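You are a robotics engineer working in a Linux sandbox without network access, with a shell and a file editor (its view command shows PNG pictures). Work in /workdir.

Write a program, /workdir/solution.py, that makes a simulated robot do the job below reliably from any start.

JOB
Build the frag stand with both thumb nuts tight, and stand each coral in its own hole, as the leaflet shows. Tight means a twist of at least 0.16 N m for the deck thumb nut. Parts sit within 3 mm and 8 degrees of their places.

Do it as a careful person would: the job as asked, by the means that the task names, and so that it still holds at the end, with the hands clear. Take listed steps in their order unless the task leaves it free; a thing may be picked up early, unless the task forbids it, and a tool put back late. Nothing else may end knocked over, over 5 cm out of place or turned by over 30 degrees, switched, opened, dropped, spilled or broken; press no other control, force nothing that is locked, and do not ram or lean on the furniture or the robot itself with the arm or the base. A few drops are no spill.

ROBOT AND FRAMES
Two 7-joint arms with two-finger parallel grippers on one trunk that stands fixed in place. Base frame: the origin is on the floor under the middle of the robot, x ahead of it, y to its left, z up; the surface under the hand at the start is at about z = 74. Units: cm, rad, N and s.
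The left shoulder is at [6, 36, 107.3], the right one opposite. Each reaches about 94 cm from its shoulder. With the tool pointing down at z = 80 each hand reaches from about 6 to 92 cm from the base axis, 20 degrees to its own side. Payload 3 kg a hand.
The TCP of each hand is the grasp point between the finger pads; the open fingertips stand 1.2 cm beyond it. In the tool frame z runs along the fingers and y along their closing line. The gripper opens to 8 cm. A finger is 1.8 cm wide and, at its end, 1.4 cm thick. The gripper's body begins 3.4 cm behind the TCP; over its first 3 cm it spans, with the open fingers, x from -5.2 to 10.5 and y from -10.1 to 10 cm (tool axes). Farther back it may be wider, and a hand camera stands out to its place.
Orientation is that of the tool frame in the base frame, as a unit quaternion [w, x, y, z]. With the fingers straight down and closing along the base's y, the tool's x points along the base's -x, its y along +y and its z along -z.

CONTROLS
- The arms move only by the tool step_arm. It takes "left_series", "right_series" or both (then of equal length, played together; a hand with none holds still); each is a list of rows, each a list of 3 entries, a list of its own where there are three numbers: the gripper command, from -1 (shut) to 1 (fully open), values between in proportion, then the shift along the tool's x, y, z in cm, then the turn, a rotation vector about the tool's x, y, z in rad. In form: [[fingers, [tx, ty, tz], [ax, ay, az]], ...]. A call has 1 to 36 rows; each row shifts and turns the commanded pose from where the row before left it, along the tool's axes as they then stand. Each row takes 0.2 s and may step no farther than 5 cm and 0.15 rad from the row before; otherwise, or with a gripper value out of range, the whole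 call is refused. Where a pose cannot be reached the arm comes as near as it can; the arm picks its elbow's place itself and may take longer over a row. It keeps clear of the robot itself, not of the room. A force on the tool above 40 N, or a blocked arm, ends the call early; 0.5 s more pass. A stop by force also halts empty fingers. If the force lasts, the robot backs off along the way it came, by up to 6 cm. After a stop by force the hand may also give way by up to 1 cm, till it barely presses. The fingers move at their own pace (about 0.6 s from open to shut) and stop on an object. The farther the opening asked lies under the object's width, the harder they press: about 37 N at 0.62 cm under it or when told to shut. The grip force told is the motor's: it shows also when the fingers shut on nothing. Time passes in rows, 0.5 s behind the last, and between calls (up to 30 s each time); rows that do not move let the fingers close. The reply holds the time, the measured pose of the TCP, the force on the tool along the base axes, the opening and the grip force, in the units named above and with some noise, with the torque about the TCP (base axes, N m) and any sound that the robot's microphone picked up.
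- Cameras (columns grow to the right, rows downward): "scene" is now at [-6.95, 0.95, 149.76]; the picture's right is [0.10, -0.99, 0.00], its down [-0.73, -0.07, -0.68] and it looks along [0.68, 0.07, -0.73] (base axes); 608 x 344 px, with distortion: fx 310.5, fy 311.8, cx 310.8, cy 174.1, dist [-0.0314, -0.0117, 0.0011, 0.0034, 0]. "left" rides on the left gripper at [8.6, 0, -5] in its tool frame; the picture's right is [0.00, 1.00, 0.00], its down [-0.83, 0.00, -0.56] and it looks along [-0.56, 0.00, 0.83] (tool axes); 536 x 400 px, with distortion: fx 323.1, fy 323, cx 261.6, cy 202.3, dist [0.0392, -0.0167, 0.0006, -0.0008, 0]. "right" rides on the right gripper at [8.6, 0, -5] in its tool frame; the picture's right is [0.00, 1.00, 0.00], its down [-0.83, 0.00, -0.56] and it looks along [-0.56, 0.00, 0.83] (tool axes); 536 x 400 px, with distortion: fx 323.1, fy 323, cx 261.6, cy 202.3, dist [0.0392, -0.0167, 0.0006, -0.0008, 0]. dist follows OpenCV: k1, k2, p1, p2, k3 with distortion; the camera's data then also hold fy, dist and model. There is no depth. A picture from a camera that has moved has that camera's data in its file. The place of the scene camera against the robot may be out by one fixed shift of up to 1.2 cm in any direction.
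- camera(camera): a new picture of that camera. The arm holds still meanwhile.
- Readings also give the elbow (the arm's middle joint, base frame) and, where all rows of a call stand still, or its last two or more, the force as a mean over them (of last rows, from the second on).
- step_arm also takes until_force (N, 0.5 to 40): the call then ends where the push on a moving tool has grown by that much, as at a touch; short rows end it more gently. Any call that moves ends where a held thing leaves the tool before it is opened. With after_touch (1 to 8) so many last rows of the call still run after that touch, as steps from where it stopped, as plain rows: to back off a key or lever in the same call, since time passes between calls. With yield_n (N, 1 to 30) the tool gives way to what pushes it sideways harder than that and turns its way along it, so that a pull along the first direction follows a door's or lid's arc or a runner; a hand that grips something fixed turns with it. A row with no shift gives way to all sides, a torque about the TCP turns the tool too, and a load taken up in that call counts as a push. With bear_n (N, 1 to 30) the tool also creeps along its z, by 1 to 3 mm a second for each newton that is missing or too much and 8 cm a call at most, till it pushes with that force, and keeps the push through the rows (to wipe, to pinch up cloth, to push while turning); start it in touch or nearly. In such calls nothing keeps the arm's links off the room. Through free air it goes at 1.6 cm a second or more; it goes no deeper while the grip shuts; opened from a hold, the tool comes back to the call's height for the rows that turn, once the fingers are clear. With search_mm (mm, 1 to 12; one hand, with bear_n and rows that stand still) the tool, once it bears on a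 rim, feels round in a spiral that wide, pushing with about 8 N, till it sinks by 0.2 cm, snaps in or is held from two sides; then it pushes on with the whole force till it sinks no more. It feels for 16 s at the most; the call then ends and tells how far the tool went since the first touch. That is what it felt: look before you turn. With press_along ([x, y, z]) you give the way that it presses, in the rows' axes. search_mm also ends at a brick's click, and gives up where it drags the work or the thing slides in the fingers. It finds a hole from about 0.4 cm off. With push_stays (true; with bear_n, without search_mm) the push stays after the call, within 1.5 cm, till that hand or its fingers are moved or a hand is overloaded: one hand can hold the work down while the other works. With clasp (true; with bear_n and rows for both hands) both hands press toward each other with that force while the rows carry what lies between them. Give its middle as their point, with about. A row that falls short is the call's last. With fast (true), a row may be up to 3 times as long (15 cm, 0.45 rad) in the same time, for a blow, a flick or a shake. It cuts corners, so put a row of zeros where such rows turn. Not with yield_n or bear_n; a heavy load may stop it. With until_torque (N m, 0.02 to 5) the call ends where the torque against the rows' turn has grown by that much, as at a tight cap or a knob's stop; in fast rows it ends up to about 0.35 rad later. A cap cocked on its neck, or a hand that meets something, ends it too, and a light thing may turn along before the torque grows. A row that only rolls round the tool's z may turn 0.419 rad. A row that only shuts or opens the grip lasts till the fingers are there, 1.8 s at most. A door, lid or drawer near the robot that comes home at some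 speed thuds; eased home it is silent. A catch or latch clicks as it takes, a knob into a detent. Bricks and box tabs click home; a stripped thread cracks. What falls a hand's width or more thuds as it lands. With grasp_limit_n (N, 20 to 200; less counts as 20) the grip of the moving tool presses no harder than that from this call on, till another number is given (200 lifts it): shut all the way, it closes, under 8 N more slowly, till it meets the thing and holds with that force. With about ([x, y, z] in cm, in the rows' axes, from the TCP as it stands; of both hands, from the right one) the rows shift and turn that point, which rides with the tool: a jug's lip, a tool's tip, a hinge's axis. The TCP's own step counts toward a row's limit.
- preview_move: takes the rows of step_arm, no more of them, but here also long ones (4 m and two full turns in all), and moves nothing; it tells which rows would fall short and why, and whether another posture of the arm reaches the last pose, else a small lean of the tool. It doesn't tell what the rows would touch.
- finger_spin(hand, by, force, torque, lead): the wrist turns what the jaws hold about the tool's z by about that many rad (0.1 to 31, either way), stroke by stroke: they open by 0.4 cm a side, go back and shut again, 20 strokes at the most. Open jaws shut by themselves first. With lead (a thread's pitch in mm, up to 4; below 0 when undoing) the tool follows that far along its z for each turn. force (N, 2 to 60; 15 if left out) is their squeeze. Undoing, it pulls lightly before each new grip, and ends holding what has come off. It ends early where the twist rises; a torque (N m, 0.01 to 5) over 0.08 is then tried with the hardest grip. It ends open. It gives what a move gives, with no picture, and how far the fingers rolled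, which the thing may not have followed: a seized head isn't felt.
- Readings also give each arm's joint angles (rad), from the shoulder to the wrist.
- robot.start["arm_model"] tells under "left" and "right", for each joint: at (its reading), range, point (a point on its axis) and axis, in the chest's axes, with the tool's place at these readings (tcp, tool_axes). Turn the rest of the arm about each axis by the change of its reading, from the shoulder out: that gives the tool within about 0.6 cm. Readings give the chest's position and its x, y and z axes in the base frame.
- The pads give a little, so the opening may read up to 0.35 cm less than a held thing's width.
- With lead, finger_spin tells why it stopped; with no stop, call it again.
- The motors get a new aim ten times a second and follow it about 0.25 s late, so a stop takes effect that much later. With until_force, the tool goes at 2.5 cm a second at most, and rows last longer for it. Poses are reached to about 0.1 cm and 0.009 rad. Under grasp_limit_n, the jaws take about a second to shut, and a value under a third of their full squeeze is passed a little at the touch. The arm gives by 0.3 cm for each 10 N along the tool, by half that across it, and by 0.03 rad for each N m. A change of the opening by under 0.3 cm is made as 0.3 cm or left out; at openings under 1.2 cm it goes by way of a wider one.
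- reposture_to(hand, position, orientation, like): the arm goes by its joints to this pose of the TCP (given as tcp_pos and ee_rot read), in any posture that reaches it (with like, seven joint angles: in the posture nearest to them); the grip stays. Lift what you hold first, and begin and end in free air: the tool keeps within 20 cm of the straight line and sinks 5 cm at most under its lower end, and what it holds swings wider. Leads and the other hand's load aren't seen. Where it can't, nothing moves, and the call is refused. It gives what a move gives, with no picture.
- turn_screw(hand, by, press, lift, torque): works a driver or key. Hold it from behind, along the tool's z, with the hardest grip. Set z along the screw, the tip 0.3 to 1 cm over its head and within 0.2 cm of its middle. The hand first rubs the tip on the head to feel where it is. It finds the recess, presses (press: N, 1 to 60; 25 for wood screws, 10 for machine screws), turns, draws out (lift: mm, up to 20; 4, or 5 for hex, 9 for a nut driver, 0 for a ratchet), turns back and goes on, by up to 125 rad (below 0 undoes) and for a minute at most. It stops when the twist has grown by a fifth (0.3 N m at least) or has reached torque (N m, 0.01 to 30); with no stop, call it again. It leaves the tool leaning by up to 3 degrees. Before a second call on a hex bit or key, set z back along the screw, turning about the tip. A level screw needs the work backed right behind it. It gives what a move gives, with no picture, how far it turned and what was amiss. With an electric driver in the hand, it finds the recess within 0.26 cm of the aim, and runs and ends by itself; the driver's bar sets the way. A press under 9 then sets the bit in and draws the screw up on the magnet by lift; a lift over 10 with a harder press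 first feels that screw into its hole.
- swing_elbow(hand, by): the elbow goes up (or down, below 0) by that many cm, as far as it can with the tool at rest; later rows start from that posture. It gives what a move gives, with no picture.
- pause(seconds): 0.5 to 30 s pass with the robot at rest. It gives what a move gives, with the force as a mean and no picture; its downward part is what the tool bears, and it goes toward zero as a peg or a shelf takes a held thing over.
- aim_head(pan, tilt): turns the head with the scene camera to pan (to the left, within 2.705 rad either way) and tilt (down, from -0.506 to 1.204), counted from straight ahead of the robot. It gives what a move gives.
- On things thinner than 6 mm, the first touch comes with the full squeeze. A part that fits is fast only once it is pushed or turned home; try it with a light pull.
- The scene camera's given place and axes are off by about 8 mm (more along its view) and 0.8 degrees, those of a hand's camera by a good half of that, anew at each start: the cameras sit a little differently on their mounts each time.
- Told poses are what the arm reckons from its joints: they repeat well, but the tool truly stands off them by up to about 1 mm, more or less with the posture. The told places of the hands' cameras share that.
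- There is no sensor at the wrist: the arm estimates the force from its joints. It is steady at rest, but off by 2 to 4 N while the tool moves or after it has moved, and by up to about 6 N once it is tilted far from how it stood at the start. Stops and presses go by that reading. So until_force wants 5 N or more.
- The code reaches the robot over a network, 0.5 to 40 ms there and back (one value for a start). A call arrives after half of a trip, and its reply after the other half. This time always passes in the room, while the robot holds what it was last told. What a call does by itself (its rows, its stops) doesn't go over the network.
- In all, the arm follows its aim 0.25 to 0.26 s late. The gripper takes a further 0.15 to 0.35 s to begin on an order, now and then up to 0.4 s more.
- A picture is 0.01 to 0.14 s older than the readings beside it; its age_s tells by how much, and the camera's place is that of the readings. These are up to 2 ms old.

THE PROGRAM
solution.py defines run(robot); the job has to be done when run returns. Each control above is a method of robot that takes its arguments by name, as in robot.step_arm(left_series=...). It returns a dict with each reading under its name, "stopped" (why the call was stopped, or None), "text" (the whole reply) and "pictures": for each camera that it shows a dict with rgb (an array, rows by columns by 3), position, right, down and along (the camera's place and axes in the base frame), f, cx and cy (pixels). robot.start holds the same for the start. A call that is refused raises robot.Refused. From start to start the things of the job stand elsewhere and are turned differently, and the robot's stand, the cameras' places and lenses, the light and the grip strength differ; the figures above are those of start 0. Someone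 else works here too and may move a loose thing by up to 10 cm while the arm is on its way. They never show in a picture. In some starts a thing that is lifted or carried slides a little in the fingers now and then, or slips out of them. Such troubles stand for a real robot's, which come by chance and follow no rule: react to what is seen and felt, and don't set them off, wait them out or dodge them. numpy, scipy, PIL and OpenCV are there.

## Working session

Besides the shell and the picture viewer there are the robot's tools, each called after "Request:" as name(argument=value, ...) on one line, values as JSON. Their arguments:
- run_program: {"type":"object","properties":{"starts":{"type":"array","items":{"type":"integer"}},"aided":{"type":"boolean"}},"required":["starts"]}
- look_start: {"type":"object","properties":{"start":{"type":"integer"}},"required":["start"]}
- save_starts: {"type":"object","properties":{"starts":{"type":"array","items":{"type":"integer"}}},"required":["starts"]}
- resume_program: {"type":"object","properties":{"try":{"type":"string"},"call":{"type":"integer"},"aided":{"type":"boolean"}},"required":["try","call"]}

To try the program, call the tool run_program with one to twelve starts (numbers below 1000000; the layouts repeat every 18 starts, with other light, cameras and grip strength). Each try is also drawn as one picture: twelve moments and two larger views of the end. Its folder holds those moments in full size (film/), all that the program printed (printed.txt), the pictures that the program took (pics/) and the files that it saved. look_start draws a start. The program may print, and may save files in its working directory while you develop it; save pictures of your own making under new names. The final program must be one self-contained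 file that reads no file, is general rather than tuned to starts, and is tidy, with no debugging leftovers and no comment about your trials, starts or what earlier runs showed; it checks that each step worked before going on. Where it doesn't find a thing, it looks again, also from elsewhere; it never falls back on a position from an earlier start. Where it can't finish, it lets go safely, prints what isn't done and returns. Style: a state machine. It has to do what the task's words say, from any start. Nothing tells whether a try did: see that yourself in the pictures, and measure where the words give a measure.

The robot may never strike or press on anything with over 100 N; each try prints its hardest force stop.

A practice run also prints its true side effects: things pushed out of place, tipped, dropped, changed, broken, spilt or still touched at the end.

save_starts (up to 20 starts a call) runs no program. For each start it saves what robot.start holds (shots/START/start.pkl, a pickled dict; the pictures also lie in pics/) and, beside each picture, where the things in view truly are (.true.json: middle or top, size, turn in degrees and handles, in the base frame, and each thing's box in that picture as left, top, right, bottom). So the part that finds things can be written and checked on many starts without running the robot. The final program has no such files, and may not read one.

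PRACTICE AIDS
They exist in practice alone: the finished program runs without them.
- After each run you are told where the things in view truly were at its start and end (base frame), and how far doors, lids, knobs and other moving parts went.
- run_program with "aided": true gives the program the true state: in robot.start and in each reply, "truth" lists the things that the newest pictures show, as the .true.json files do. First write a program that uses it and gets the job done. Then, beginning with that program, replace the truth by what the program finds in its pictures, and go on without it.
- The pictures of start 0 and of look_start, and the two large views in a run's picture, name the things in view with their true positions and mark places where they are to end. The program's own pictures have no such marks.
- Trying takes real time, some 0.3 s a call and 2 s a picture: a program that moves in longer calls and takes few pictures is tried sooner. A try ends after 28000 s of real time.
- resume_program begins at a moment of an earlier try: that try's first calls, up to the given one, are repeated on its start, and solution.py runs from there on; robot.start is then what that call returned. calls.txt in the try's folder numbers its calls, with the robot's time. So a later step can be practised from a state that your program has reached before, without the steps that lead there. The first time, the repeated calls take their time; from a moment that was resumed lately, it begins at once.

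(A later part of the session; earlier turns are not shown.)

```bash
cd /workdir && cat dev/p3_plates.py dev/p3z_scenery.py dev/p4_parts.py
```

```text
# ---------------------------------------------------------------- base, deck and leaflet

def rim_marks(view, plate, half, thick, corner):
    """Points and outward normals on a plate's outline, and which lie on a side that shows."""
    points, normals = [], []
    for axis, sign in itertools.product((0, 1), (-1, 1)):
        for along in np.arange(corner - half[1 - axis], half[1 - axis] - corner + 0.01, 0.4):
            points.append([sign * half[0], along, plate.top] if axis == 0 else [along, sign * half[1], plate.top])
            normals.append(sign * np.eye(3)[axis])
    points, normals = plate.points(points), np.array(normals) @ plate.axes.T
    shows = ((view.place - points) * normals).sum(axis=1) > 0
    return points - np.outer(shows, UP * thick), normals, shows


def hole_marks(plate, holes, radius):
    spokes = ring(16)
    points = np.concatenate([plate.at(u, v) + radius * spokes for u, v in holes])
    return points, np.tile(spokes, (len(holes), 1))


def base_marks(view, base, fine):
    """The base's edges as (image, points, direction in which the image brightens, weight)."""
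    blue = np.ascontiguousarray(view.rgb[..., 2])
    points, normals, shows = rim_marks(view, base, BASE_HALF, BASE_THICK, 1.8)
    marks = [(blue, points, normals, np.where(shows, 0.3, 1.0))]
    if fine:
        marks.append((blue, *hole_marks(base, BASE_HOLES, 0.6), 0.5))
    return marks


def deck_marks(view, deck, fine):
    red = np.ascontiguousarray(view.rgb[..., 0])
    points, normals, shows = rim_marks(view, deck, DECK_HALF, DECK_THICK, 0.5)
    marks = [(red, points, -normals, np.where(shows, 0.0 if fine else 0.3, 1.0))]
    if fine:
        marks += [(red, *hole_marks(deck, DECK_HOLES, 0.6), 1.0), (red, *hole_marks(deck, DECK_EYES, 0.35), 0.5)]
    return marks


def rack_marks(view, rack, fine):
    red = np.ascontiguousarray(view.rgb[..., 0])
    return [(red, *hole_marks(rack, RACK_HOLES, 0.7), 1.0)]


def mounted_deck(base):
    return Plate(*base.at(0.0, STUDS[0][1])[:2], base.yaw, DECK_TOP)


def track(plate, sources, reaches=(1.0, 0.5, 0.25, 0.25)):
    """Fit a plate's place and turn to edges; gives it with the share of its edges that were met.

    Each source is a view, a function that gives the marks for a plate, and a mask of usable pixels.
    """
    share = 0.0
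    for reach in reaches:
        rows, targets, weights, looked = [], [], [], 1e-6
        for view, marks, usable in sources:
            for image, points, normals, weight in marks(view, plate, reach < 0.6):
                offsets, clear = view.edges(image, points, normals, reach, usable)
                sharp = np.minimum(view.scale(points, normals) / 12, 1.0) ** 2 * weight
                arm = points - [plate.x, plate.y, 0.0]
                rows.append(np.c_[normals[:, :2], np.cross(arm, normals)[:, 2]])
                targets.append(offsets)
                weights.append(clear * sharp)
                looked += (view.sample(image, points[None], usable)[1][0] * sharp).sum()
        step, used = robust_solve(*map(np.concatenate, (rows, targets, weights)), reach / 3, [0.3, 0.3, 40.0])
        plate = Plate(plate.x + step[0], plate.y + step[1], plate.yaw + step[2], plate.top)
        share = used.sum() / (looked + 5.0)
    return plate, share


def find_base(views):
    """The dark base, known by its outline and its row of holes, or None."""
    dark, spots = [], []
    for view in views:
        blue = cv2.GaussianBlur(view.rgb[..., 2] / TABLE_COLOUR[2], (0, 0), 0.8)
        around = cv2.morphologyEx(blue, cv2.MORPH_CLOSE, np.ones((23, 23), np.uint8))
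        dark.append(np.clip((0.8 - blue) * 4, 0, 1))
        spots.append(np.clip(3 * (0.9 - blue / (around + 0.01)), 0, 1) * (around < 1.0))

    def outline(u, v):
        outside = np.maximum(abs(u) - BASE_HALF[0], abs(v) - BASE_HALF[1])
        return (outside < 0) - 0.7 * ((outside > 0.4) & (outside < 2.0))

    def holes(u, v):
        gap = np.min([np.hypot(u - hole[0], v - hole[1]) for hole in BASE_HOLES], axis=0)
        return (gap < 0.55) - 0.3 * ((gap > 0.9) & (gap < 1.35))

    layers = [(top_down(views, dark, BASE_TOP), outline), (top_down(views, spots, BASE_TOP), holes)]
    _, x, y, yaw = best_match(layers, np.radians(np.arange(-180, 180, 3)), 19, (42, 85))
    base, share = track(Plate(x, y, yaw, BASE_TOP), [(view, base_marks, view.free) for view in views], (0.55, 0.25, 0.25))
    return base if share > 0.2 else None


def paper_map(view):
    """Positive where a picture is less blue than the table, negative on the table."""
    rgb = cv2.GaussianBlur(view.rgb, (0, 0), 0.8)
    blueness = (rgb[..., 2] - rgb[..., 0]) / (rgb[..., 2] + rgb[..., 0] + 0.05)
    return np.clip((0.06 - blueness) / 0.04, -1, 1) * (view.raw.max(axis=2) < 245)


def leaflet_marks(view, leaflet, fine):
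    foot = [[u, 0.0, TABLE + 0.1] for u in np.arange(1 - LEAFLET_HALF, LEAFLET_HALF, 0.5)]
    sides = [[sign * LEAFLET_HALF, t * LEAFLET_DEPTH, TABLE + t * (LEAFLET_TOP - TABLE)]
             for sign in (-1, 1) for t in np.arange(0.02, 0.4, 0.02)]
    inward = [[0.0, 1.0, 0.0]] * len(foot) + [[-np.sign(u), 0.0, 0.0] for u, _, _ in sides]
    return [(paper_map(view) + 1, leaflet.points(foot + sides), np.array(inward) @ leaflet.axes.T, 1.0)]


def find_leaflet(views, solids):
    """The middle of the leaflet's front edge, turned so that `across` points up the board."""
    paper = top_down(views, [paper_map(view) * ~view.cover(solids, 2) for view in views], TABLE)

    def pattern(u, v):
        width = abs(u) < LEAFLET_HALF
        beside = (abs(u) > LEAFLET_HALF + 0.5) & (abs(u) < LEAFLET_HALF + 6)
        return (width & (v > 0) & (v < 4)) * 1.0 - (width & (v < 0) & (v > -3)) - 2.0 * (beside & (abs(v - 1) < 3))

    score, x, y, yaw = best_match([(paper, pattern)], np.radians(np.arange(-126, -53, 3)), 29, (60, 106))
    if score < 0.25:
        return None
    sources = [(view, leaflet_marks, view.free & ~view.cover(solids, 2)) for view in views]
    return track(Plate(x, y, yaw, LEAFLET_TOP), sources, (1.2, 0.6))[0]


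@dataclass
class Scenery:
    """The large things on the table."""
    base: Plate
    deck: Plate
    racks: list
    leaflet: Plate = None
    rest: Plate = None

    @property
    def mounted(self):
        return self.deck is not None and self.deck.top == DECK_TOP

    def slabs(self):
        """Each plate with its half sizes and the height of its underside, legs included."""
        slabs = [(self.base, BASE_HALF, TABLE), *((rack, RACK_HALF, TABLE) for rack in self.racks)]
        if self.deck:
            slabs.append((self.deck, DECK_HALF, self.deck.top - DECK_THICK))
        if self.rest:
            slabs.append((self.rest, REST_HALF, TABLE))
        return slabs

    def holes(self):
        """The mouths of all holes that take a coral."""
        plates = [(self.base, BASE_HOLES), *((rack, RACK_HOLES) for rack in self.racks)]
        return [plate.at(u, v) for plate, holes in plates + [(self.deck, DECK_HOLES)] * self.mounted for u, v in holes]

    def solids(self):
        solids = [plate.box(half, under, plate.top) for plate, half, under in self.slabs()]
        if self.leaflet:
            section = ((0.0, TABLE), (LEAFLET_DEPTH, LEAFLET_TOP), (20.0, TABLE))
            solids.append(self.leaflet.points([(u, v, z) for u in (-LEAFLET_HALF, LEAFLET_HALF) for v, z in section]))
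        return solids

    def level_at(self, point):
        """Height of the surface on which a thing seen at a point rests."""
        return max([TABLE] + [plate.top for plate, half, _ in self.slabs()
                              if point[2] > plate.top and (abs(plate.local(point)[:2]) < half).all()])

    def open_ground(self, points):
        """Which points are neither on the leaflet nor behind it."""
        if not self.leaflet:
            return np.ones(points.shape[:-1], bool)
        local = self.leaflet.local(points)
        return (local[..., 1] < 0.5) | (abs(local[..., 0]) > LEAFLET_HALF)

    def screens(self, points, rays):
        """Which rays end on a large thing, and which do so before they reach their points."""
        def on_level(z):
            return points + rays * ((z - points[:, 2:]) / np.minimum(rays[:, 2:], -1e-3))

        over, hidden = ~self.open_ground(on_level(TABLE) + [0.8, 0.0, 0.0]), np.zeros(len(points), bool)
        for plate, half, _ in self.slabs():
            for z in (plate.top, plate.top - 0.8, plate.top - 1.6):
                inside = (abs(plate.local(on_level(z))[:, :2]) < np.add(half, 0.25)).all(axis=1)
                over |= inside
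                hidden |= inside & (points[:, 2] < z)
        return over, hidden


# ---------------------------------------------------------------- corals, nuts and spacers

HUES = {"red": 1, "orange": 23, "yellow": 52, "green": 118, "teal": 173, "blue": 222, "purple": 267, "pink": 334}

# Each shape is a stack of cylinders: bottom, top, radius, how solid, how coloured, how bare.
PLUG = ((0.0, 1.6, 0.54, 1, 0, 1), (1.6, 2.4, 1.5, 1, 0, 1))
SHAPES = {kind: np.array(layers, np.float32) for kind, layers in {
    "branch": PLUG + ((2.4, 2.55, 1.3, 1, 1, 0), (2.55, 5.8, 0.5, 0.9, 1, 0), (3.4, 6.4, 1.1, 0.4, 1, 0)),
    "dome": PLUG + ((2.4, 3.2, 1.38, 1, 1, 0), (3.2, 3.8, 1.17, 1, 1, 0), (3.8, 4.25, 0.75, 1, 1, 0)),
    "polyp": PLUG + ((2.4, 2.55, 1.3, 1, 1, 0), (2.55, 3.5, 1.05, 0.8, 1, 0), (3.5, 4.05, 1.33, 0.85, 0.95, 0)),
    "nut": ((0.0, 0.5, 0.7, 1, 1, 0), (0.5, 1.7, 1.22, 1, 1, 0)),
    "spacer": ((0.0, 4.0, 1.08, 1, 1, 0),)}.items()}
CORALS = ("branch", "dome", "polyp")
HEIGHTS = {"branch": 6.6, "dome": 4.4, "polyp": 4.2, "nut": 1.7, "spacer": 4.0, "deck": DECK_THICK}


@dataclass
class Body:
    """A round part: the middle of its bottom and its axis."""
    kind: str
    colour: str
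    foot: np.ndarray
    axis: np.ndarray

    def at(self, height):
        return self.foot + self.axis * height

    @property
    def middle(self):
        return self.at(HEIGHTS[self.kind] / 2)

    @property
    def tilt(self):
        return math.acos(np.clip(self.axis[2], -1, 1))

    def skin(self):
        """Points all over its outside."""
        spokes = ring(14)[:, :2] @ np.array(across(self.axis))
        rings = [self.at(z) + spokes * (radius + 0.7 * (1 - solid))
                 for low, high, radius, solid in SHAPES[self.kind][:, :4]
                 for z in np.linspace(low, high, 2 + int((high - low) / 0.9))]
        return np.concatenate([*rings, self.at(HEIGHTS[self.kind]) + spokes[::3] * 0.5, self.foot[None]])

    def gap(self, points):
        """The least distance of some points from its axis."""
        return np.linalg.norm(self.spine()[:, None] - points, axis=-1).min()

    def spine(self):
        return np.linspace(self.foot, self.at(HEIGHTS[self.kind]), 7)

    def placed(self, middle, axis):
        return Body(self.kind, self.colour, middle - axis * HEIGHTS[self.kind] / 2, axis)


def wide_areas(view, mask):
    """The parts of a mask that are too wide to belong to a coral or a spacer."""
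    size = int(4.2 * view.lens[0, 0] / max(view.place[2] - TABLE - 3, 12.0)) | 1
    wide = cv2.morphologyEx(mask.astype(np.uint8), cv2.MORPH_OPEN, np.ones((size, size), np.uint8))
    return cv2.dilate(wide, np.ones((7, 7), np.uint8))


def colour_maps(view, colour):
    """How far each pixel shows a colour and a bare plug, and how much it tells about either."""
    if colour not in view.maps:
        rgb = cv2.GaussianBlur(view.rgb, (0, 0), 0.6)
        hue, saturation, value = cv2.split(cv2.cvtColor(rgb, cv2.COLOR_RGB2HSV))
        vivid = np.clip((saturation - 0.33) / 0.14, 0, 1) * np.clip(value / 0.06 - 1, 0, 1)
        warmth = (rgb[..., 0] - rgb[..., 2]) / (rgb[..., 0] + rgb[..., 2] + 0.03)
        if colour == "black":
            dark = np.clip((0.7 - rgb[..., 2] / TABLE_COLOUR[2]) / 0.2, 0, 1) * (1 - vivid * (value > 0.2))
            shadow = np.clip((-0.06 - cv2.blur(warmth, (3, 3))) / 0.04, 0, 1) * np.clip(value / 0.07 - 1.3, 0, 1)
            tells = 1 - wide_areas(view, dark > 0.1)
            maps = [dark * tells, 0 * dark, tells * (1 - 0.8 * shadow * np.minimum(2 * dark, 1)), 0 * dark]
        else:
            gaps = abs((np.arange(361)[:, None] - list(HUES.values()) + 180) % 360 - 180)
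            own = vivid * (gaps.argmin(axis=1) == list(HUES).index(colour))[hue.astype(int)]
            bare = np.clip((warmth + 0.06) / 0.08, 0, 1) * (1 - vivid)
            tells = 1 - vivid * (own == 0)
            maps = [own, bare, tells, tells * (1 - wide_areas(view, (warmth > -0.06) | (view.raw[..., 2] > 250)))]
        view.maps[colour] = np.round(np.dstack(maps) * 255).astype(np.uint8)
    return view.maps[colour] * np.float32(1 / 255)


class Sight:
    """The rays of some pictures round a place, and what each of them shows."""

    def __init__(self, views, colour, centre, scenery, pitch, radius=3.9):
        span = np.arange(-radius, radius + 0.01, pitch)
        a, b = (g[np.hypot(*np.meshgrid(span, span)) <= radius] for g in np.meshgrid(span, span))
        parts = [np.zeros((0, 10))]
        for view in views:
            first, second = across(unit(centre - view.place))
            points = centre + np.outer(a, first) + np.outer(b, second)
            values, seen = (found[0] for found in view.sample(colour_maps(view, colour), points[None]))
            rays = unit(points - view.place)
            over, hidden = scenery.screens(points, rays)
            sharp = min(1.0, 30.0 / np.linalg.norm(centre - view.place)) ** 2
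            weights = values[:, 2:] * (sharp * seen * np.where(hidden, values[:, 0], 1))[:, None]
            weights[:, 1] *= 0.7 * ~over
            if colour == "black":
                weights[:, 0] *= ~over | (values[:, 0] < 0.1)
            parts.append(np.c_[points - centre, rays, values[:, :2], weights][weights[:, 0] > 0.01])
        table = np.concatenate(parts).astype(np.float32).T.copy()
        self.centre, self.pitch = centre, pitch
        self.points, self.rays, self.shown, self.weights = table[:3], table[3:6], table[6:8], table[8:]

    def paint(self, bodies, soft):
        """What the rays would show of each of several placings of one body: colour, then plug."""
        bottom, top, radius, solid, coloured, bare = SHAPES[bodies[0].kind].T[:, :, None, None]
        feet = np.array([body.foot - self.centre for body in bodies], np.float32)
        axes = np.array([body.axis for body in bodies], np.float32)
        cos = axes @ self.rays
        sin = np.sqrt(np.maximum(1 - cos * cos, 1e-5))
        depth = -feet @ self.rays
        depth += (self.points * self.rays).sum(axis=0)
        up = (axes @ self.points - (axes * feet).sum(axis=1)[:, None] - depth * cos) / sin
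        square = (self.points ** 2).sum(axis=0) - 2 * feet @ self.points + (feet ** 2).sum(axis=1)[:, None]
        side = np.sqrt(np.maximum(square - depth * depth - up * up, 1e-5))
        beyond = abs(up - (top + bottom) / 2 * sin) - (top - bottom) / 2 * sin
        flat = radius * np.maximum(abs(cos), 0.03)
        p, q = np.maximum(beyond, 0) / flat, side / radius
        size = np.sqrt(p * p + q * q)
        gap = size * (size - 1) / np.sqrt((p / flat) ** 2 + (q / radius) ** 2)
        gap = np.maximum(np.maximum(gap, side - radius), beyond - flat)
        covers = solid * np.clip(0.5 - gap / (2 * soft), 0, 1)
        tints, images = np.stack([coloured, bare], axis=1), []
        for order in (1, -1):
            image = np.zeros((2, *cos.shape), np.float32)
            for cover, tint in zip(covers[::order], tints[::order]):
                image += cover * (tint - image)
            images.append(image)
        return np.where(cos < 0, *images).swapaxes(0, 1)

    def scores(self, bodies, soft=0.15):
        """Agreement, from 0 to 1, of each placing with the pictures."""
        painted = self.paint(bodies, soft)
        return (2 * (self.weights * painted * self.shown).sum(axis=(1, 2))
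                / ((self.weights * (painted ** 2 + self.shown ** 2)).sum(axis=(1, 2)) + 0.3 / self.pitch ** 2))

    def fit(self, body, freedoms, softs):
        """The placing that suits the pictures best; each freedom is a likely shift and turn."""
        def shifted(values):
            change = values @ freedoms
            return body.placed(body.middle + change[:3], turn(change[3:]) @ body.axis)

        values, nudges = np.zeros(len(freedoms)), np.diag(0.04 / np.linalg.norm(freedoms * [1, 1, 1, 2, 2, 2], axis=1))
        root = np.sqrt(self.weights).ravel() * self.pitch / 0.06
        for soft in softs:
            painted = self.paint([shifted(values + nudge) for nudge in (0 * values, *nudges)], soft)
            painted = painted.reshape(len(painted), -1)
            slopes = (painted[1:] - painted[0]) / nudges.diagonal()[:, None] * root
            misses = (self.shown.ravel() - painted[0]) * root
            values = values + np.linalg.solve(slopes @ slopes.T + np.eye(len(values)), slopes @ misses - values)
        return shifted(values)


SLIDING = np.eye(6)[:2] * 2.0


def tumbling(body):
    return np.r_[np.eye(6)[:3] * 2.0, np.c_[np.zeros((2, 3)), across(body.axis)]]


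def nearest_views(views, point, count):
    showing = [view for view in views if view.sample(view.raw, point + ring(4)[None] * 1.2)[1].all()]
    return sorted(showing, key=lambda view: np.linalg.norm(view.place - point))[:count]


def locate(views, kind, colour, spot, scenery):
    """How a part of this kind stands or lies near a spot, and how well that suits the pictures."""
    views = nearest_views(views, spot, 6)
    level = scenery.level_at(spot)
    rough = Sight(views, colour, spot, scenery, 0.33, 4.6)
    standing = Body(kind, colour, np.array([spot[0], spot[1], level]), UP)
    if kind in CORALS and any(np.linalg.norm(hole - standing.foot) < 1.2 for hole in scenery.holes()):
        standing.foot[2] -= STEM
    standing = rough.fit(standing, SLIDING, (0.7, 0.5, 0.3, 0.3))
    best = standing
    if rough.scores([standing], 0.25)[0] < 0.8:
        head = 1.2 if kind in CORALS else 0.0
        axes = [turn(heading(angle) * tilt) @ UP for tilt, count in ((1.6, 12), (2.5, 4))
                for angle in np.arange(count) * math.tau / count]
        tries = [standing.placed(np.array([spot[0], spot[1], level + 1.5]) - head * axis * [1, 1, 0], axis)
                 for axis in axes]
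        tries = [tries[i] for i in np.argsort(-rough.scores(tries, 0.6))[:3]]
        tries = [rough.fit(body, tumbling(body), (0.7, 0.6, 0.5, 0.4, 0.3, 0.3)) for body in tries]
        tries = [body for body in tries if body.tilt > 0.3 and -1.7 < body.skin()[:, 2].min() - level < 1.0]
        best = [standing, *tries][np.argmax(rough.scores([standing, *tries], 0.25) + np.eye(len(tries) + 1)[0] * 0.03)]
    return refine(views, best, scenery)


def refine(views, body, scenery, softs=(0.3, 0.2, 0.12, 0.12)):
    """Fit a body closely; one that stands is kept standing."""
    sight = Sight(views, body.colour, body.middle, scenery, 0.16)
    freedoms = SLIDING if body.tilt == 0 else tumbling(body)
    body, share = fit_outline(views, sight.fit(body, freedoms, softs), 0.08 * freedoms)
    return body, sight.scores([body])[0] * (min(1.0, share / 0.45) if body.kind == "spacer" else 1.0)


def colour_spots(views, colour, scenery):
    """The places where most pictures show a patch of a colour, the clearest first."""
    hiding = scenery.solids() if colour == "black" else scenery.solids()[len(scenery.slabs()):]
    maps = [colour_maps(view, colour)[..., 0] * ~view.cover(hiding, 1) for view in views]
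    levels = (75.2, 76.8, 78.5, 80.5, 83.0)
    votes = np.array([top_down(views, maps, z) for z in levels])
    votes = ndimage.gaussian_filter(votes, (0, 1.3, 1.3)) - ndimage.gaussian_filter(votes, (0, 6, 6))
    votes *= scenery.open_ground(GRID)
    peaks = np.argwhere((votes == ndimage.maximum_filter(votes, (9, 11, 11))) & (votes > 0.05))
    return [GRID[i, j] + UP * levels[k] for k, i, j in sorted(peaks, key=lambda peak: -votes[tuple(peak)])]


def find_bodies(views, colour, kinds, scenery, others=()):
    """For each wanted kind of one colour its body and score, or None; `others` are known already."""
    def apart(points, bodies):
        return all(body.gap(points) > 1.3 for body in bodies)

    fits, best, total = {kind: [None] for kind in kinds}, [None] * len(kinds), 0.0
    spots = [spot for spot in colour_spots(views, colour, scenery) if apart(spot, others)]
    for spot in spots[:len(kinds) + (14 if colour == "black" else 6)]:
        for kind in fits:
            body, score = locate(views, kind, colour, spot, scenery)
            if apart(body.spine()[1:-1], others):
                fits[kind].append((body, score))
        for choice in itertools.product(*(fits[kind] for kind in kinds)):
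            chosen = [fit for fit in choice if fit]
            worth = sum(score - 0.5 - 0.12 * (body.tilt > 0) for body, score in chosen)
            if worth > total and all(apart(a.spine(), [b]) for (a, _), (b, _) in itertools.combinations(chosen, 2)):
                best, total = choice, worth
        if total > 0.35 * len(kinds):
            break
    return best
```

```bash
cd /workdir && cat dev/p4z_outline.py dev/p5_arm.py
```

```text
# ---------------------------------------------------------------- close fits by outline

# The turned pieces of each part, whose edges are sharp: bottom, top, radius.
TURNED = {"spacer": ((0.0, 4.0, 1.08),), "nut": ((0.0, 0.55, 0.78), (0.55, 1.7, 1.2)),
          **dict.fromkeys(CORALS, ((0.1, 1.6, 0.55), (1.6, 2.25, 1.51)))}
# A circle that shows on each part from above, at a bore or where the colour begins: height, radius.
CIRCLES = {"spacer": (4.0, 0.49), "nut": (1.7, 0.33), **dict.fromkeys(CORALS, (2.4, 1.31))}


def edge_map(view):
    """Each pixel's edge as a vector at twice the angle of its normal, of length 1 on a clear edge."""
    if "edges" not in view.maps:
        image = cv2.GaussianBlur(np.sqrt(view.rgb + 0.03), (0, 0), 1.0)
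        dx, dy = (cv2.Sobel(image, -1, *order) / 8 for order in ((1, 0), (0, 1)))
        xx, yy, xy = ((a * b).sum(axis=2) for a, b in ((dx, dx), (dy, dy), (dx, dy)))
        peak = cv2.dilate(xx + yy, np.ones((5, 5), np.uint8)) + 1e-4
        view.maps["edges"] = np.dstack([xx - yy, 2 * xy]) * (view.free / peak)[..., None]
    return view.maps["edges"]


def outline_marks(view, body):
    """Points on the sharp edges that a picture shows of a body, and the edges' directions there."""
    sides = np.array(across(body.axis))
    if body.kind == "deck":
        spokes, along = ring(20)[:, :2] @ sides, np.cross(view.tool[:, 1], body.axis)
        holes = [(u, 0.6) for u, _ in DECK_HOLES] + [(u, 0.35) for u, _ in DECK_EYES]
        points = np.concatenate([body.at(DECK_THICK) + u * along + radius * spokes for u, radius in holes])
        ways = np.tile(np.cross(body.axis, spokes), (len(holes), 1))
        shown = np.ones(len(points), bool)
    else:
        points, ways = [], []
        level, height = sides @ (view.place - body.foot), body.axis @ (view.place - body.foot)
        for low, high, radius in TURNED[body.kind]:
            spokes = ring(int(radius * 40))[:, :2]
            for z, capped in ((low, height < low), (high, height > high)):
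                rim = spokes[(spokes @ level > radius) != capped] @ sides
                points.append(body.at(z) + radius * rim)
                ways.append(np.cross(body.axis, rim))
            for sign in (-1, 1):
                angle = math.atan2(level[1], level[0]) + sign * math.acos(min(1.0, radius / np.linalg.norm(level)))
                points.append(body.at(np.arange(low + 0.08, high, 0.16)[:, None]) + radius * heading(angle)[:2] @ sides)
                ways.append(np.tile(body.axis, (len(points[-1]), 1)))
        z, radius = CIRCLES[body.kind]
        if height > z:
            spokes = ring(40)[:, :2] @ sides
            points.append(body.at(z) + radius * spokes)
            ways.append(np.cross(body.axis, spokes))
        points, ways = np.concatenate(points), np.concatenate(ways)
        rays = points + unit(view.place - points) * np.arange(0.3, 6.0, 0.15)[:, None, None] - body.foot
        up, out = rays @ body.axis, np.linalg.norm(rays @ sides.T, axis=-1)
        shown = ~np.any([(up > low) & (up < high) & (out < radius - 0.05)
                         for low, high, radius in SHAPES[body.kind][:, :3]], axis=(0, 1))
    shown &= view.sample(view.raw, points[None])[1][0]
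    return points[shown], ways[shown]


def fit_outline(views, body, freedoms):
    """The placing whose outline lies best on the pictures' edges, and the share of it that does.

    Each freedom is a likely shift and turn; the search draws placings from them, ever more narrowly.
    """
    def shifted(values):
        change = values @ freedoms
        return body.placed(body.middle + change[:3], turn(change[3:]) @ body.axis)

    chance, best, share = np.random.default_rng(0), np.zeros((1, len(freedoms))), 0.0
    for spread, blur in ((1.0, 2.5), (0.4, 2.0), (0.25, 1.4), (0.15, 1.0), (0.1, 0.7), (0.05, 0.7), (0.02, 0.7)):
        trials = np.r_[best, best[chance.integers(len(best), size=1500)] + spread * chance.normal(size=(1500, len(freedoms)))]
        centre, changes = shifted(best[0]), (trials - best[0]) @ freedoms
        spins, met, count = turn(changes[:, 3:]).transpose(0, 2, 1), np.zeros(len(trials)), 6
        for view in views:
            points, ways = outline_marks(view, centre)
            if len(points):
                du, dv = unit(view.project(points + 0.02 * ways) - view.project(points)).T
                moved = (points - centre.middle) @ spins + centre.middle + changes[:, None, :3]
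                values, seen = view.sample(cv2.GaussianBlur(edge_map(view), (0, 0), blur), moved)
                met += (values * seen[..., None] * np.c_[dv * dv - du * du, -2 * du * dv]).sum(axis=(1, 2))
                count += len(points)
        shares = met * math.hypot(1.0, blur) / count
        order = np.argsort(0.015 * (trials ** 2).sum(axis=1) - shares)
        best, share = trials[order[:25]], shares[order[0]]
    return shifted(best[0]), share


def sight_held(views, body, tcp, tool):
    """How a held part sits now: as it was or sunk a little, else slid and turned between the fingers."""
    def freedoms(shifts, sinking, turns):
        shifts = np.r_[tool.T * np.c_[shifts], [sinking * (UP - tool[:, 1] * tool[2, 1])]]
        spins = tool.T[:2] * np.c_[turns]
        return np.r_[np.c_[shifts, np.zeros((4, 3))], np.c_[np.cross(spins, body.middle - tcp), spins]]

    lever = 0.3 if body.kind == "deck" else 1.0
    sunk, share = fit_outline(views, body, freedoms([0.08, 0.08, 0.05], 0.3, [0.01, 0.02 * lever]))
    slid, better = fit_outline(views, body, freedoms([0.35, 0.08, 0.2], 0.5, [0.04, 0.2 * lever]))
    return (slid, better) if share < min(0.42, better - 0.1) else (sunk, share)


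# ---------------------------------------------------------------- the arms

class Trouble(Exception):
    """A step did not go as it should."""


@dataclass
class Pose:
    """Place and axes of a tool."""
    place: np.ndarray
    axes: np.ndarray

    def moved(self, shift):
        return Pose(self.place + shift, self.axes)

    def raised(self, height):
        return self.moved(UP * height)

    def carry(self, local):
        """Base-frame places of points in the tool frame."""
        return local @ self.axes.T + self.place

    def local(self, points):
        return (points - self.place) @ self.axes

    def lean_and_yaw(self):
        """The axes as a lean (a level rotation vector) after a yaw with the fingers down."""
        along = self.axes[:, 2]
        lean = unit(np.cross(-UP, along)) * math.acos(np.clip(-along[2], -1, 1))
        side = turn(-lean) @ self.axes[:, 1]
        return lean, math.atan2(-side[0], side[1])


def pose_at(x, y, z, yaw=0.0, pitch=0.0):
    return Pose(np.array([x, y, z], float), pointing_down(yaw, pitch))


class Chain:
    """An arm's kinematics."""

    def __init__(self, start, hand):
        model, chest = start["arm_model"][hand], np.array(start["chest axes"], float)
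        self.side = 1 if hand == "left" else -1
        self.at = np.array(model["at"])
        self.low, self.high = np.array(model["range"]).T
        self.points = np.array(model["point"]) @ chest + start["chest position"]
        self.axes = np.array(model["axis"]) @ chest
        self.tcp = np.array(model["tcp"]) @ chest + start["chest position"]
        self.tool = Rotation.from_matrix((np.array(model["tool_axes"]) @ chest).T).as_matrix()

    def bearing(self, place):
        return math.atan2(place[1] - self.points[0, 1], place[0] - self.points[0, 0])

    def yaw_of(self, pose, roll=None):
        """A pose's yaw, counted round the way on which the last joint is nearest to `roll`."""
        roll = (self.low[6] + self.high[6]) / 2 if roll is None else roll
        near = self.bearing(pose.place) + self.side * roll
        return near + wrap(pose.lean_and_yaw()[1] - near)

    def roll_of(self, pose):
        """About the last joint's angle at a pose."""
        return self.side * (self.yaw_of(pose) - self.bearing(pose.place))

    def roll_left(self, roll):
        """How far the last joint can still turn a nut down."""
        return roll - self.low[6] if self.side > 0 else self.high[6] - roll

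    def forward(self, angles):
        count = len(angles)
        spin, shift = np.tile(np.eye(3), (count, 1, 1)), np.zeros((count, 3))
        points, axes = np.empty((count, 7, 3)), np.empty((count, 7, 3))
        for i in range(7):
            points[:, i], axes[:, i] = spin @ self.points[i] + shift, spin @ self.axes[i]
            spin = spin @ turn((angles[:, i] - self.at[i])[:, None] * self.axes[i])
            shift = points[:, i] - spin @ self.points[i]
        return spin @ self.tcp + shift, spin @ self.tool, points, axes

    def solve(self, poses):
        """For each pose: whether it is well in reach, and the places of the wrist and the elbow."""
        places, goals = np.array([p.place for p in poses]), np.array([p.axes for p in poses])
        angles = np.array([[-self.side * self.bearing(p.place), 0.5, 0.0, 1.7, 0.0, 1.0, self.roll_of(p)]
                           for p in poses])
        low, high = self.low + 0.12, self.high - 0.12
        low[3] = 0.68
        for _ in range(16):
            tcp, tool, points, axes = self.forward(angles)
            error = np.c_[(places - tcp) / 30, turn_vector(goals @ tool.transpose(0, 2, 1))]
            jacobian = np.concatenate([np.cross(axes, tcp[:, None] - points) / 30, axes], axis=2)
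            gram = jacobian.transpose(0, 2, 1) @ jacobian + 1e-3 * np.eye(6)
            step = (jacobian @ np.linalg.solve(gram, error[..., None]))[..., 0]
            angles = np.clip(angles + np.clip(step, -0.4, 0.4), low, high)
        return np.linalg.norm(error, axis=1) < 0.004, points[:, 5], points[:, 3]

    def between(self, start, end, step, angle, roll=None):
        """Poses from `start` (left out) to `end`, turning the way that the last joint allows."""
        lean0, lean1 = start.lean_and_yaw()[0], end.lean_and_yaw()[0]
        yaw0, yaw1 = self.yaw_of(start, roll), self.yaw_of(end)
        if abs(wrap(yaw1 - yaw0)) < 0.05:
            yaw1 = yaw0 + wrap(yaw1 - yaw0)
        count = max(1, math.ceil(np.linalg.norm(end.place - start.place) / step),
                    math.ceil((np.linalg.norm(lean1 - lean0) + abs(yaw1 - yaw0)) / angle))
        return [Pose(start.place + t * (end.place - start.place),
                     turn(lean0 + t * (lean1 - lean0)) @ pointing_down(yaw0 + t * (yaw1 - yaw0)))
                for t in np.arange(1, count + 1) / count]


class Arm:
    """One arm: its readings, the pose that it was told, and its moves."""

    def __init__(self, robot, hand):
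        self.robot, self.hand = robot, hand
        self.chain = Chain(robot.start, hand)
        self.mount = np.zeros(6)
        self.gain = np.full(3, 1 / 255, np.float32)
        self.read(robot.start)
        self.aim, self.opening = self.pose, self.width
        self.parked = False

    def read(self, reply):
        w, x, y, z = reply[self.hand + "_ee_rot"]
        self.pose = Pose(np.array(reply[self.hand + "_tcp_pos"], float), Rotation.from_quat([x, y, z, w]).as_matrix())
        self.width = reply[self.hand + "_width"]
        self.force = np.array(reply[self.hand + "_force"], float)
        self.roll = reply[self.hand + "_joint angles"][6]
        self.stopped = reply["stopped"] or ""

    def settle(self, reply, exact=True):
        """Take a move's reply, and keep track of the pose that the arm now aims at."""
        self.read(reply)
        slip = turn_vector(self.pose.axes @ self.aim.axes.T)
        drift = self.pose.place - self.aim.place
        if self.stopped or not exact or np.linalg.norm(drift) > 0.3 or np.linalg.norm(slip) > 0.03:
            self.aim = self.pose
        else:
            self.aim = Pose(self.aim.place + 0.25 * drift, turn(0.25 * slip) @ self.aim.axes)

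    def row(self, shift=(0, 0, 0), spin=(0, 0, 0)):
        return [float(np.clip(self.opening / 4 - 1, -1, 1)), [float(v) for v in shift], [float(v) for v in spin]]

    def rows_along(self, poses):
        """Rows that take the aim through poses."""
        rows = []
        for pose in poses:
            rows.append(self.row(self.aim.local(pose.place), turn_vector(self.aim.axes.T @ pose.axes)))
            self.aim = pose
        return rows

    def route(self, waypoints, step=4.5):
        """One pose for each row of a move through waypoints, with a rest at each corner."""
        poses, roll = [self.aim], self.roll
        for waypoint in waypoints:
            poses += poses[-1:] * (len(poses) > 1) + self.chain.between(poses[-1], waypoint, step, 0.145, roll)
            roll = None
        return poses[1:]

    def play(self, rows, exact=True, **options):
        self.settle(self.robot.step_arm(**{self.hand + "_series": rows}, **options), exact)

    def move(self, *waypoints, step=4.5, opening=None):
        """Go through waypoints in free air."""
        self.opening = self.opening if opening is None else opening
        poses = self.route(waypoints, step)
        for first in range(0, len(poses), 36):
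            self.play(self.rows_along(poses[first:first + 36]))
            if self.stopped:
                raise Trouble(f"the {self.hand} arm was stopped: {self.stopped}")
        if np.linalg.norm(self.pose.place - waypoints[-1].place) > 0.8:
            raise Trouble(f"the {self.hand} arm fell short")

    def trim(self, pose, within=0.08):
        """Work off what a move has left of its sideways error."""
        for _ in range(3):
            miss, slip = pose.place - self.pose.place, turn_vector(pose.axes @ self.pose.axes.T)
            if np.linalg.norm(miss[:2]) < within and abs(miss[2]) < 2 * within and np.linalg.norm(slip) < within / 8:
                return
            self.play(self.rows_along([Pose(self.aim.place + 0.8 * miss, turn(0.7 * slip) @ self.aim.axes)]))

    def feel(self, pose, force, step):
        """Go slowly towards a pose until the tool meets a force; tells whether it got there."""
        poses = self.route([pose], step)
        for first in range(0, len(poses), 36):
            self.play(self.rows_along(poses[first:first + 36]), until_force=force)
            if self.stopped:
                return False
        return True

    def lower(self, depth, expected):
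        """Go down by up to a depth until the tool bears; an unexpected stop has to come twice."""
        bottom = self.aim.raised(-depth)
        for _ in range(4):
            before = self.pose.place[2]
            if self.feel(bottom, 5.0, 0.22) or expected() or before - self.pose.place[2] < 0.15:
                return

    def screw(self, angle, lead):
        """Roll round the tool's z, following a lead per rad; tells whether the roll was free."""
        count = math.ceil(abs(angle) / 0.41)
        poses = [Pose(self.aim.carry(UP * lead * a), self.aim.axes @ turn(UP * a)) for a in np.linspace(0, angle, count + 1)[1:]]
        if poses:
            self.play(self.rows_along(poses), **({"until_torque": 0.25} if lead else {}))
        return not self.stopped

    def grip(self, opening, **options):
        self.opening = opening
        self.play([self.row()], **options)

    def look(self, solids):
        """A picture from this hand; `solids` are the things known to hide the table."""
        picture = self.robot.camera(camera=self.hand)["pictures"][self.hand]
        view = View(picture, self.hand, self.mount, self.pose.place, self.pose.axes, self.width)
        if not self.mount.any():
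            view.correct(margin=18)
        view.balance(solids, self.gain)
        self.gain = view.gain
        return view


def move_together(arms, waypoints):
    """Move both arms at once, each through its own waypoints."""
    routes = [arm.route(way) for arm, way in zip(arms, waypoints)]
    length = max(map(len, routes))
    routes = [route + route[-1:] * (length - len(route)) for route in routes]
    for first in range(0, length, 36):
        series = {arm.hand + "_series": arm.rows_along(route[first:first + 36]) for arm, route in zip(arms, routes)}
        reply = arms[0].robot.step_arm(**series)
        for arm in arms:
            arm.settle(reply)
        if reply["stopped"]:
            raise Trouble(f"the arms were stopped: {reply['stopped']}")
```

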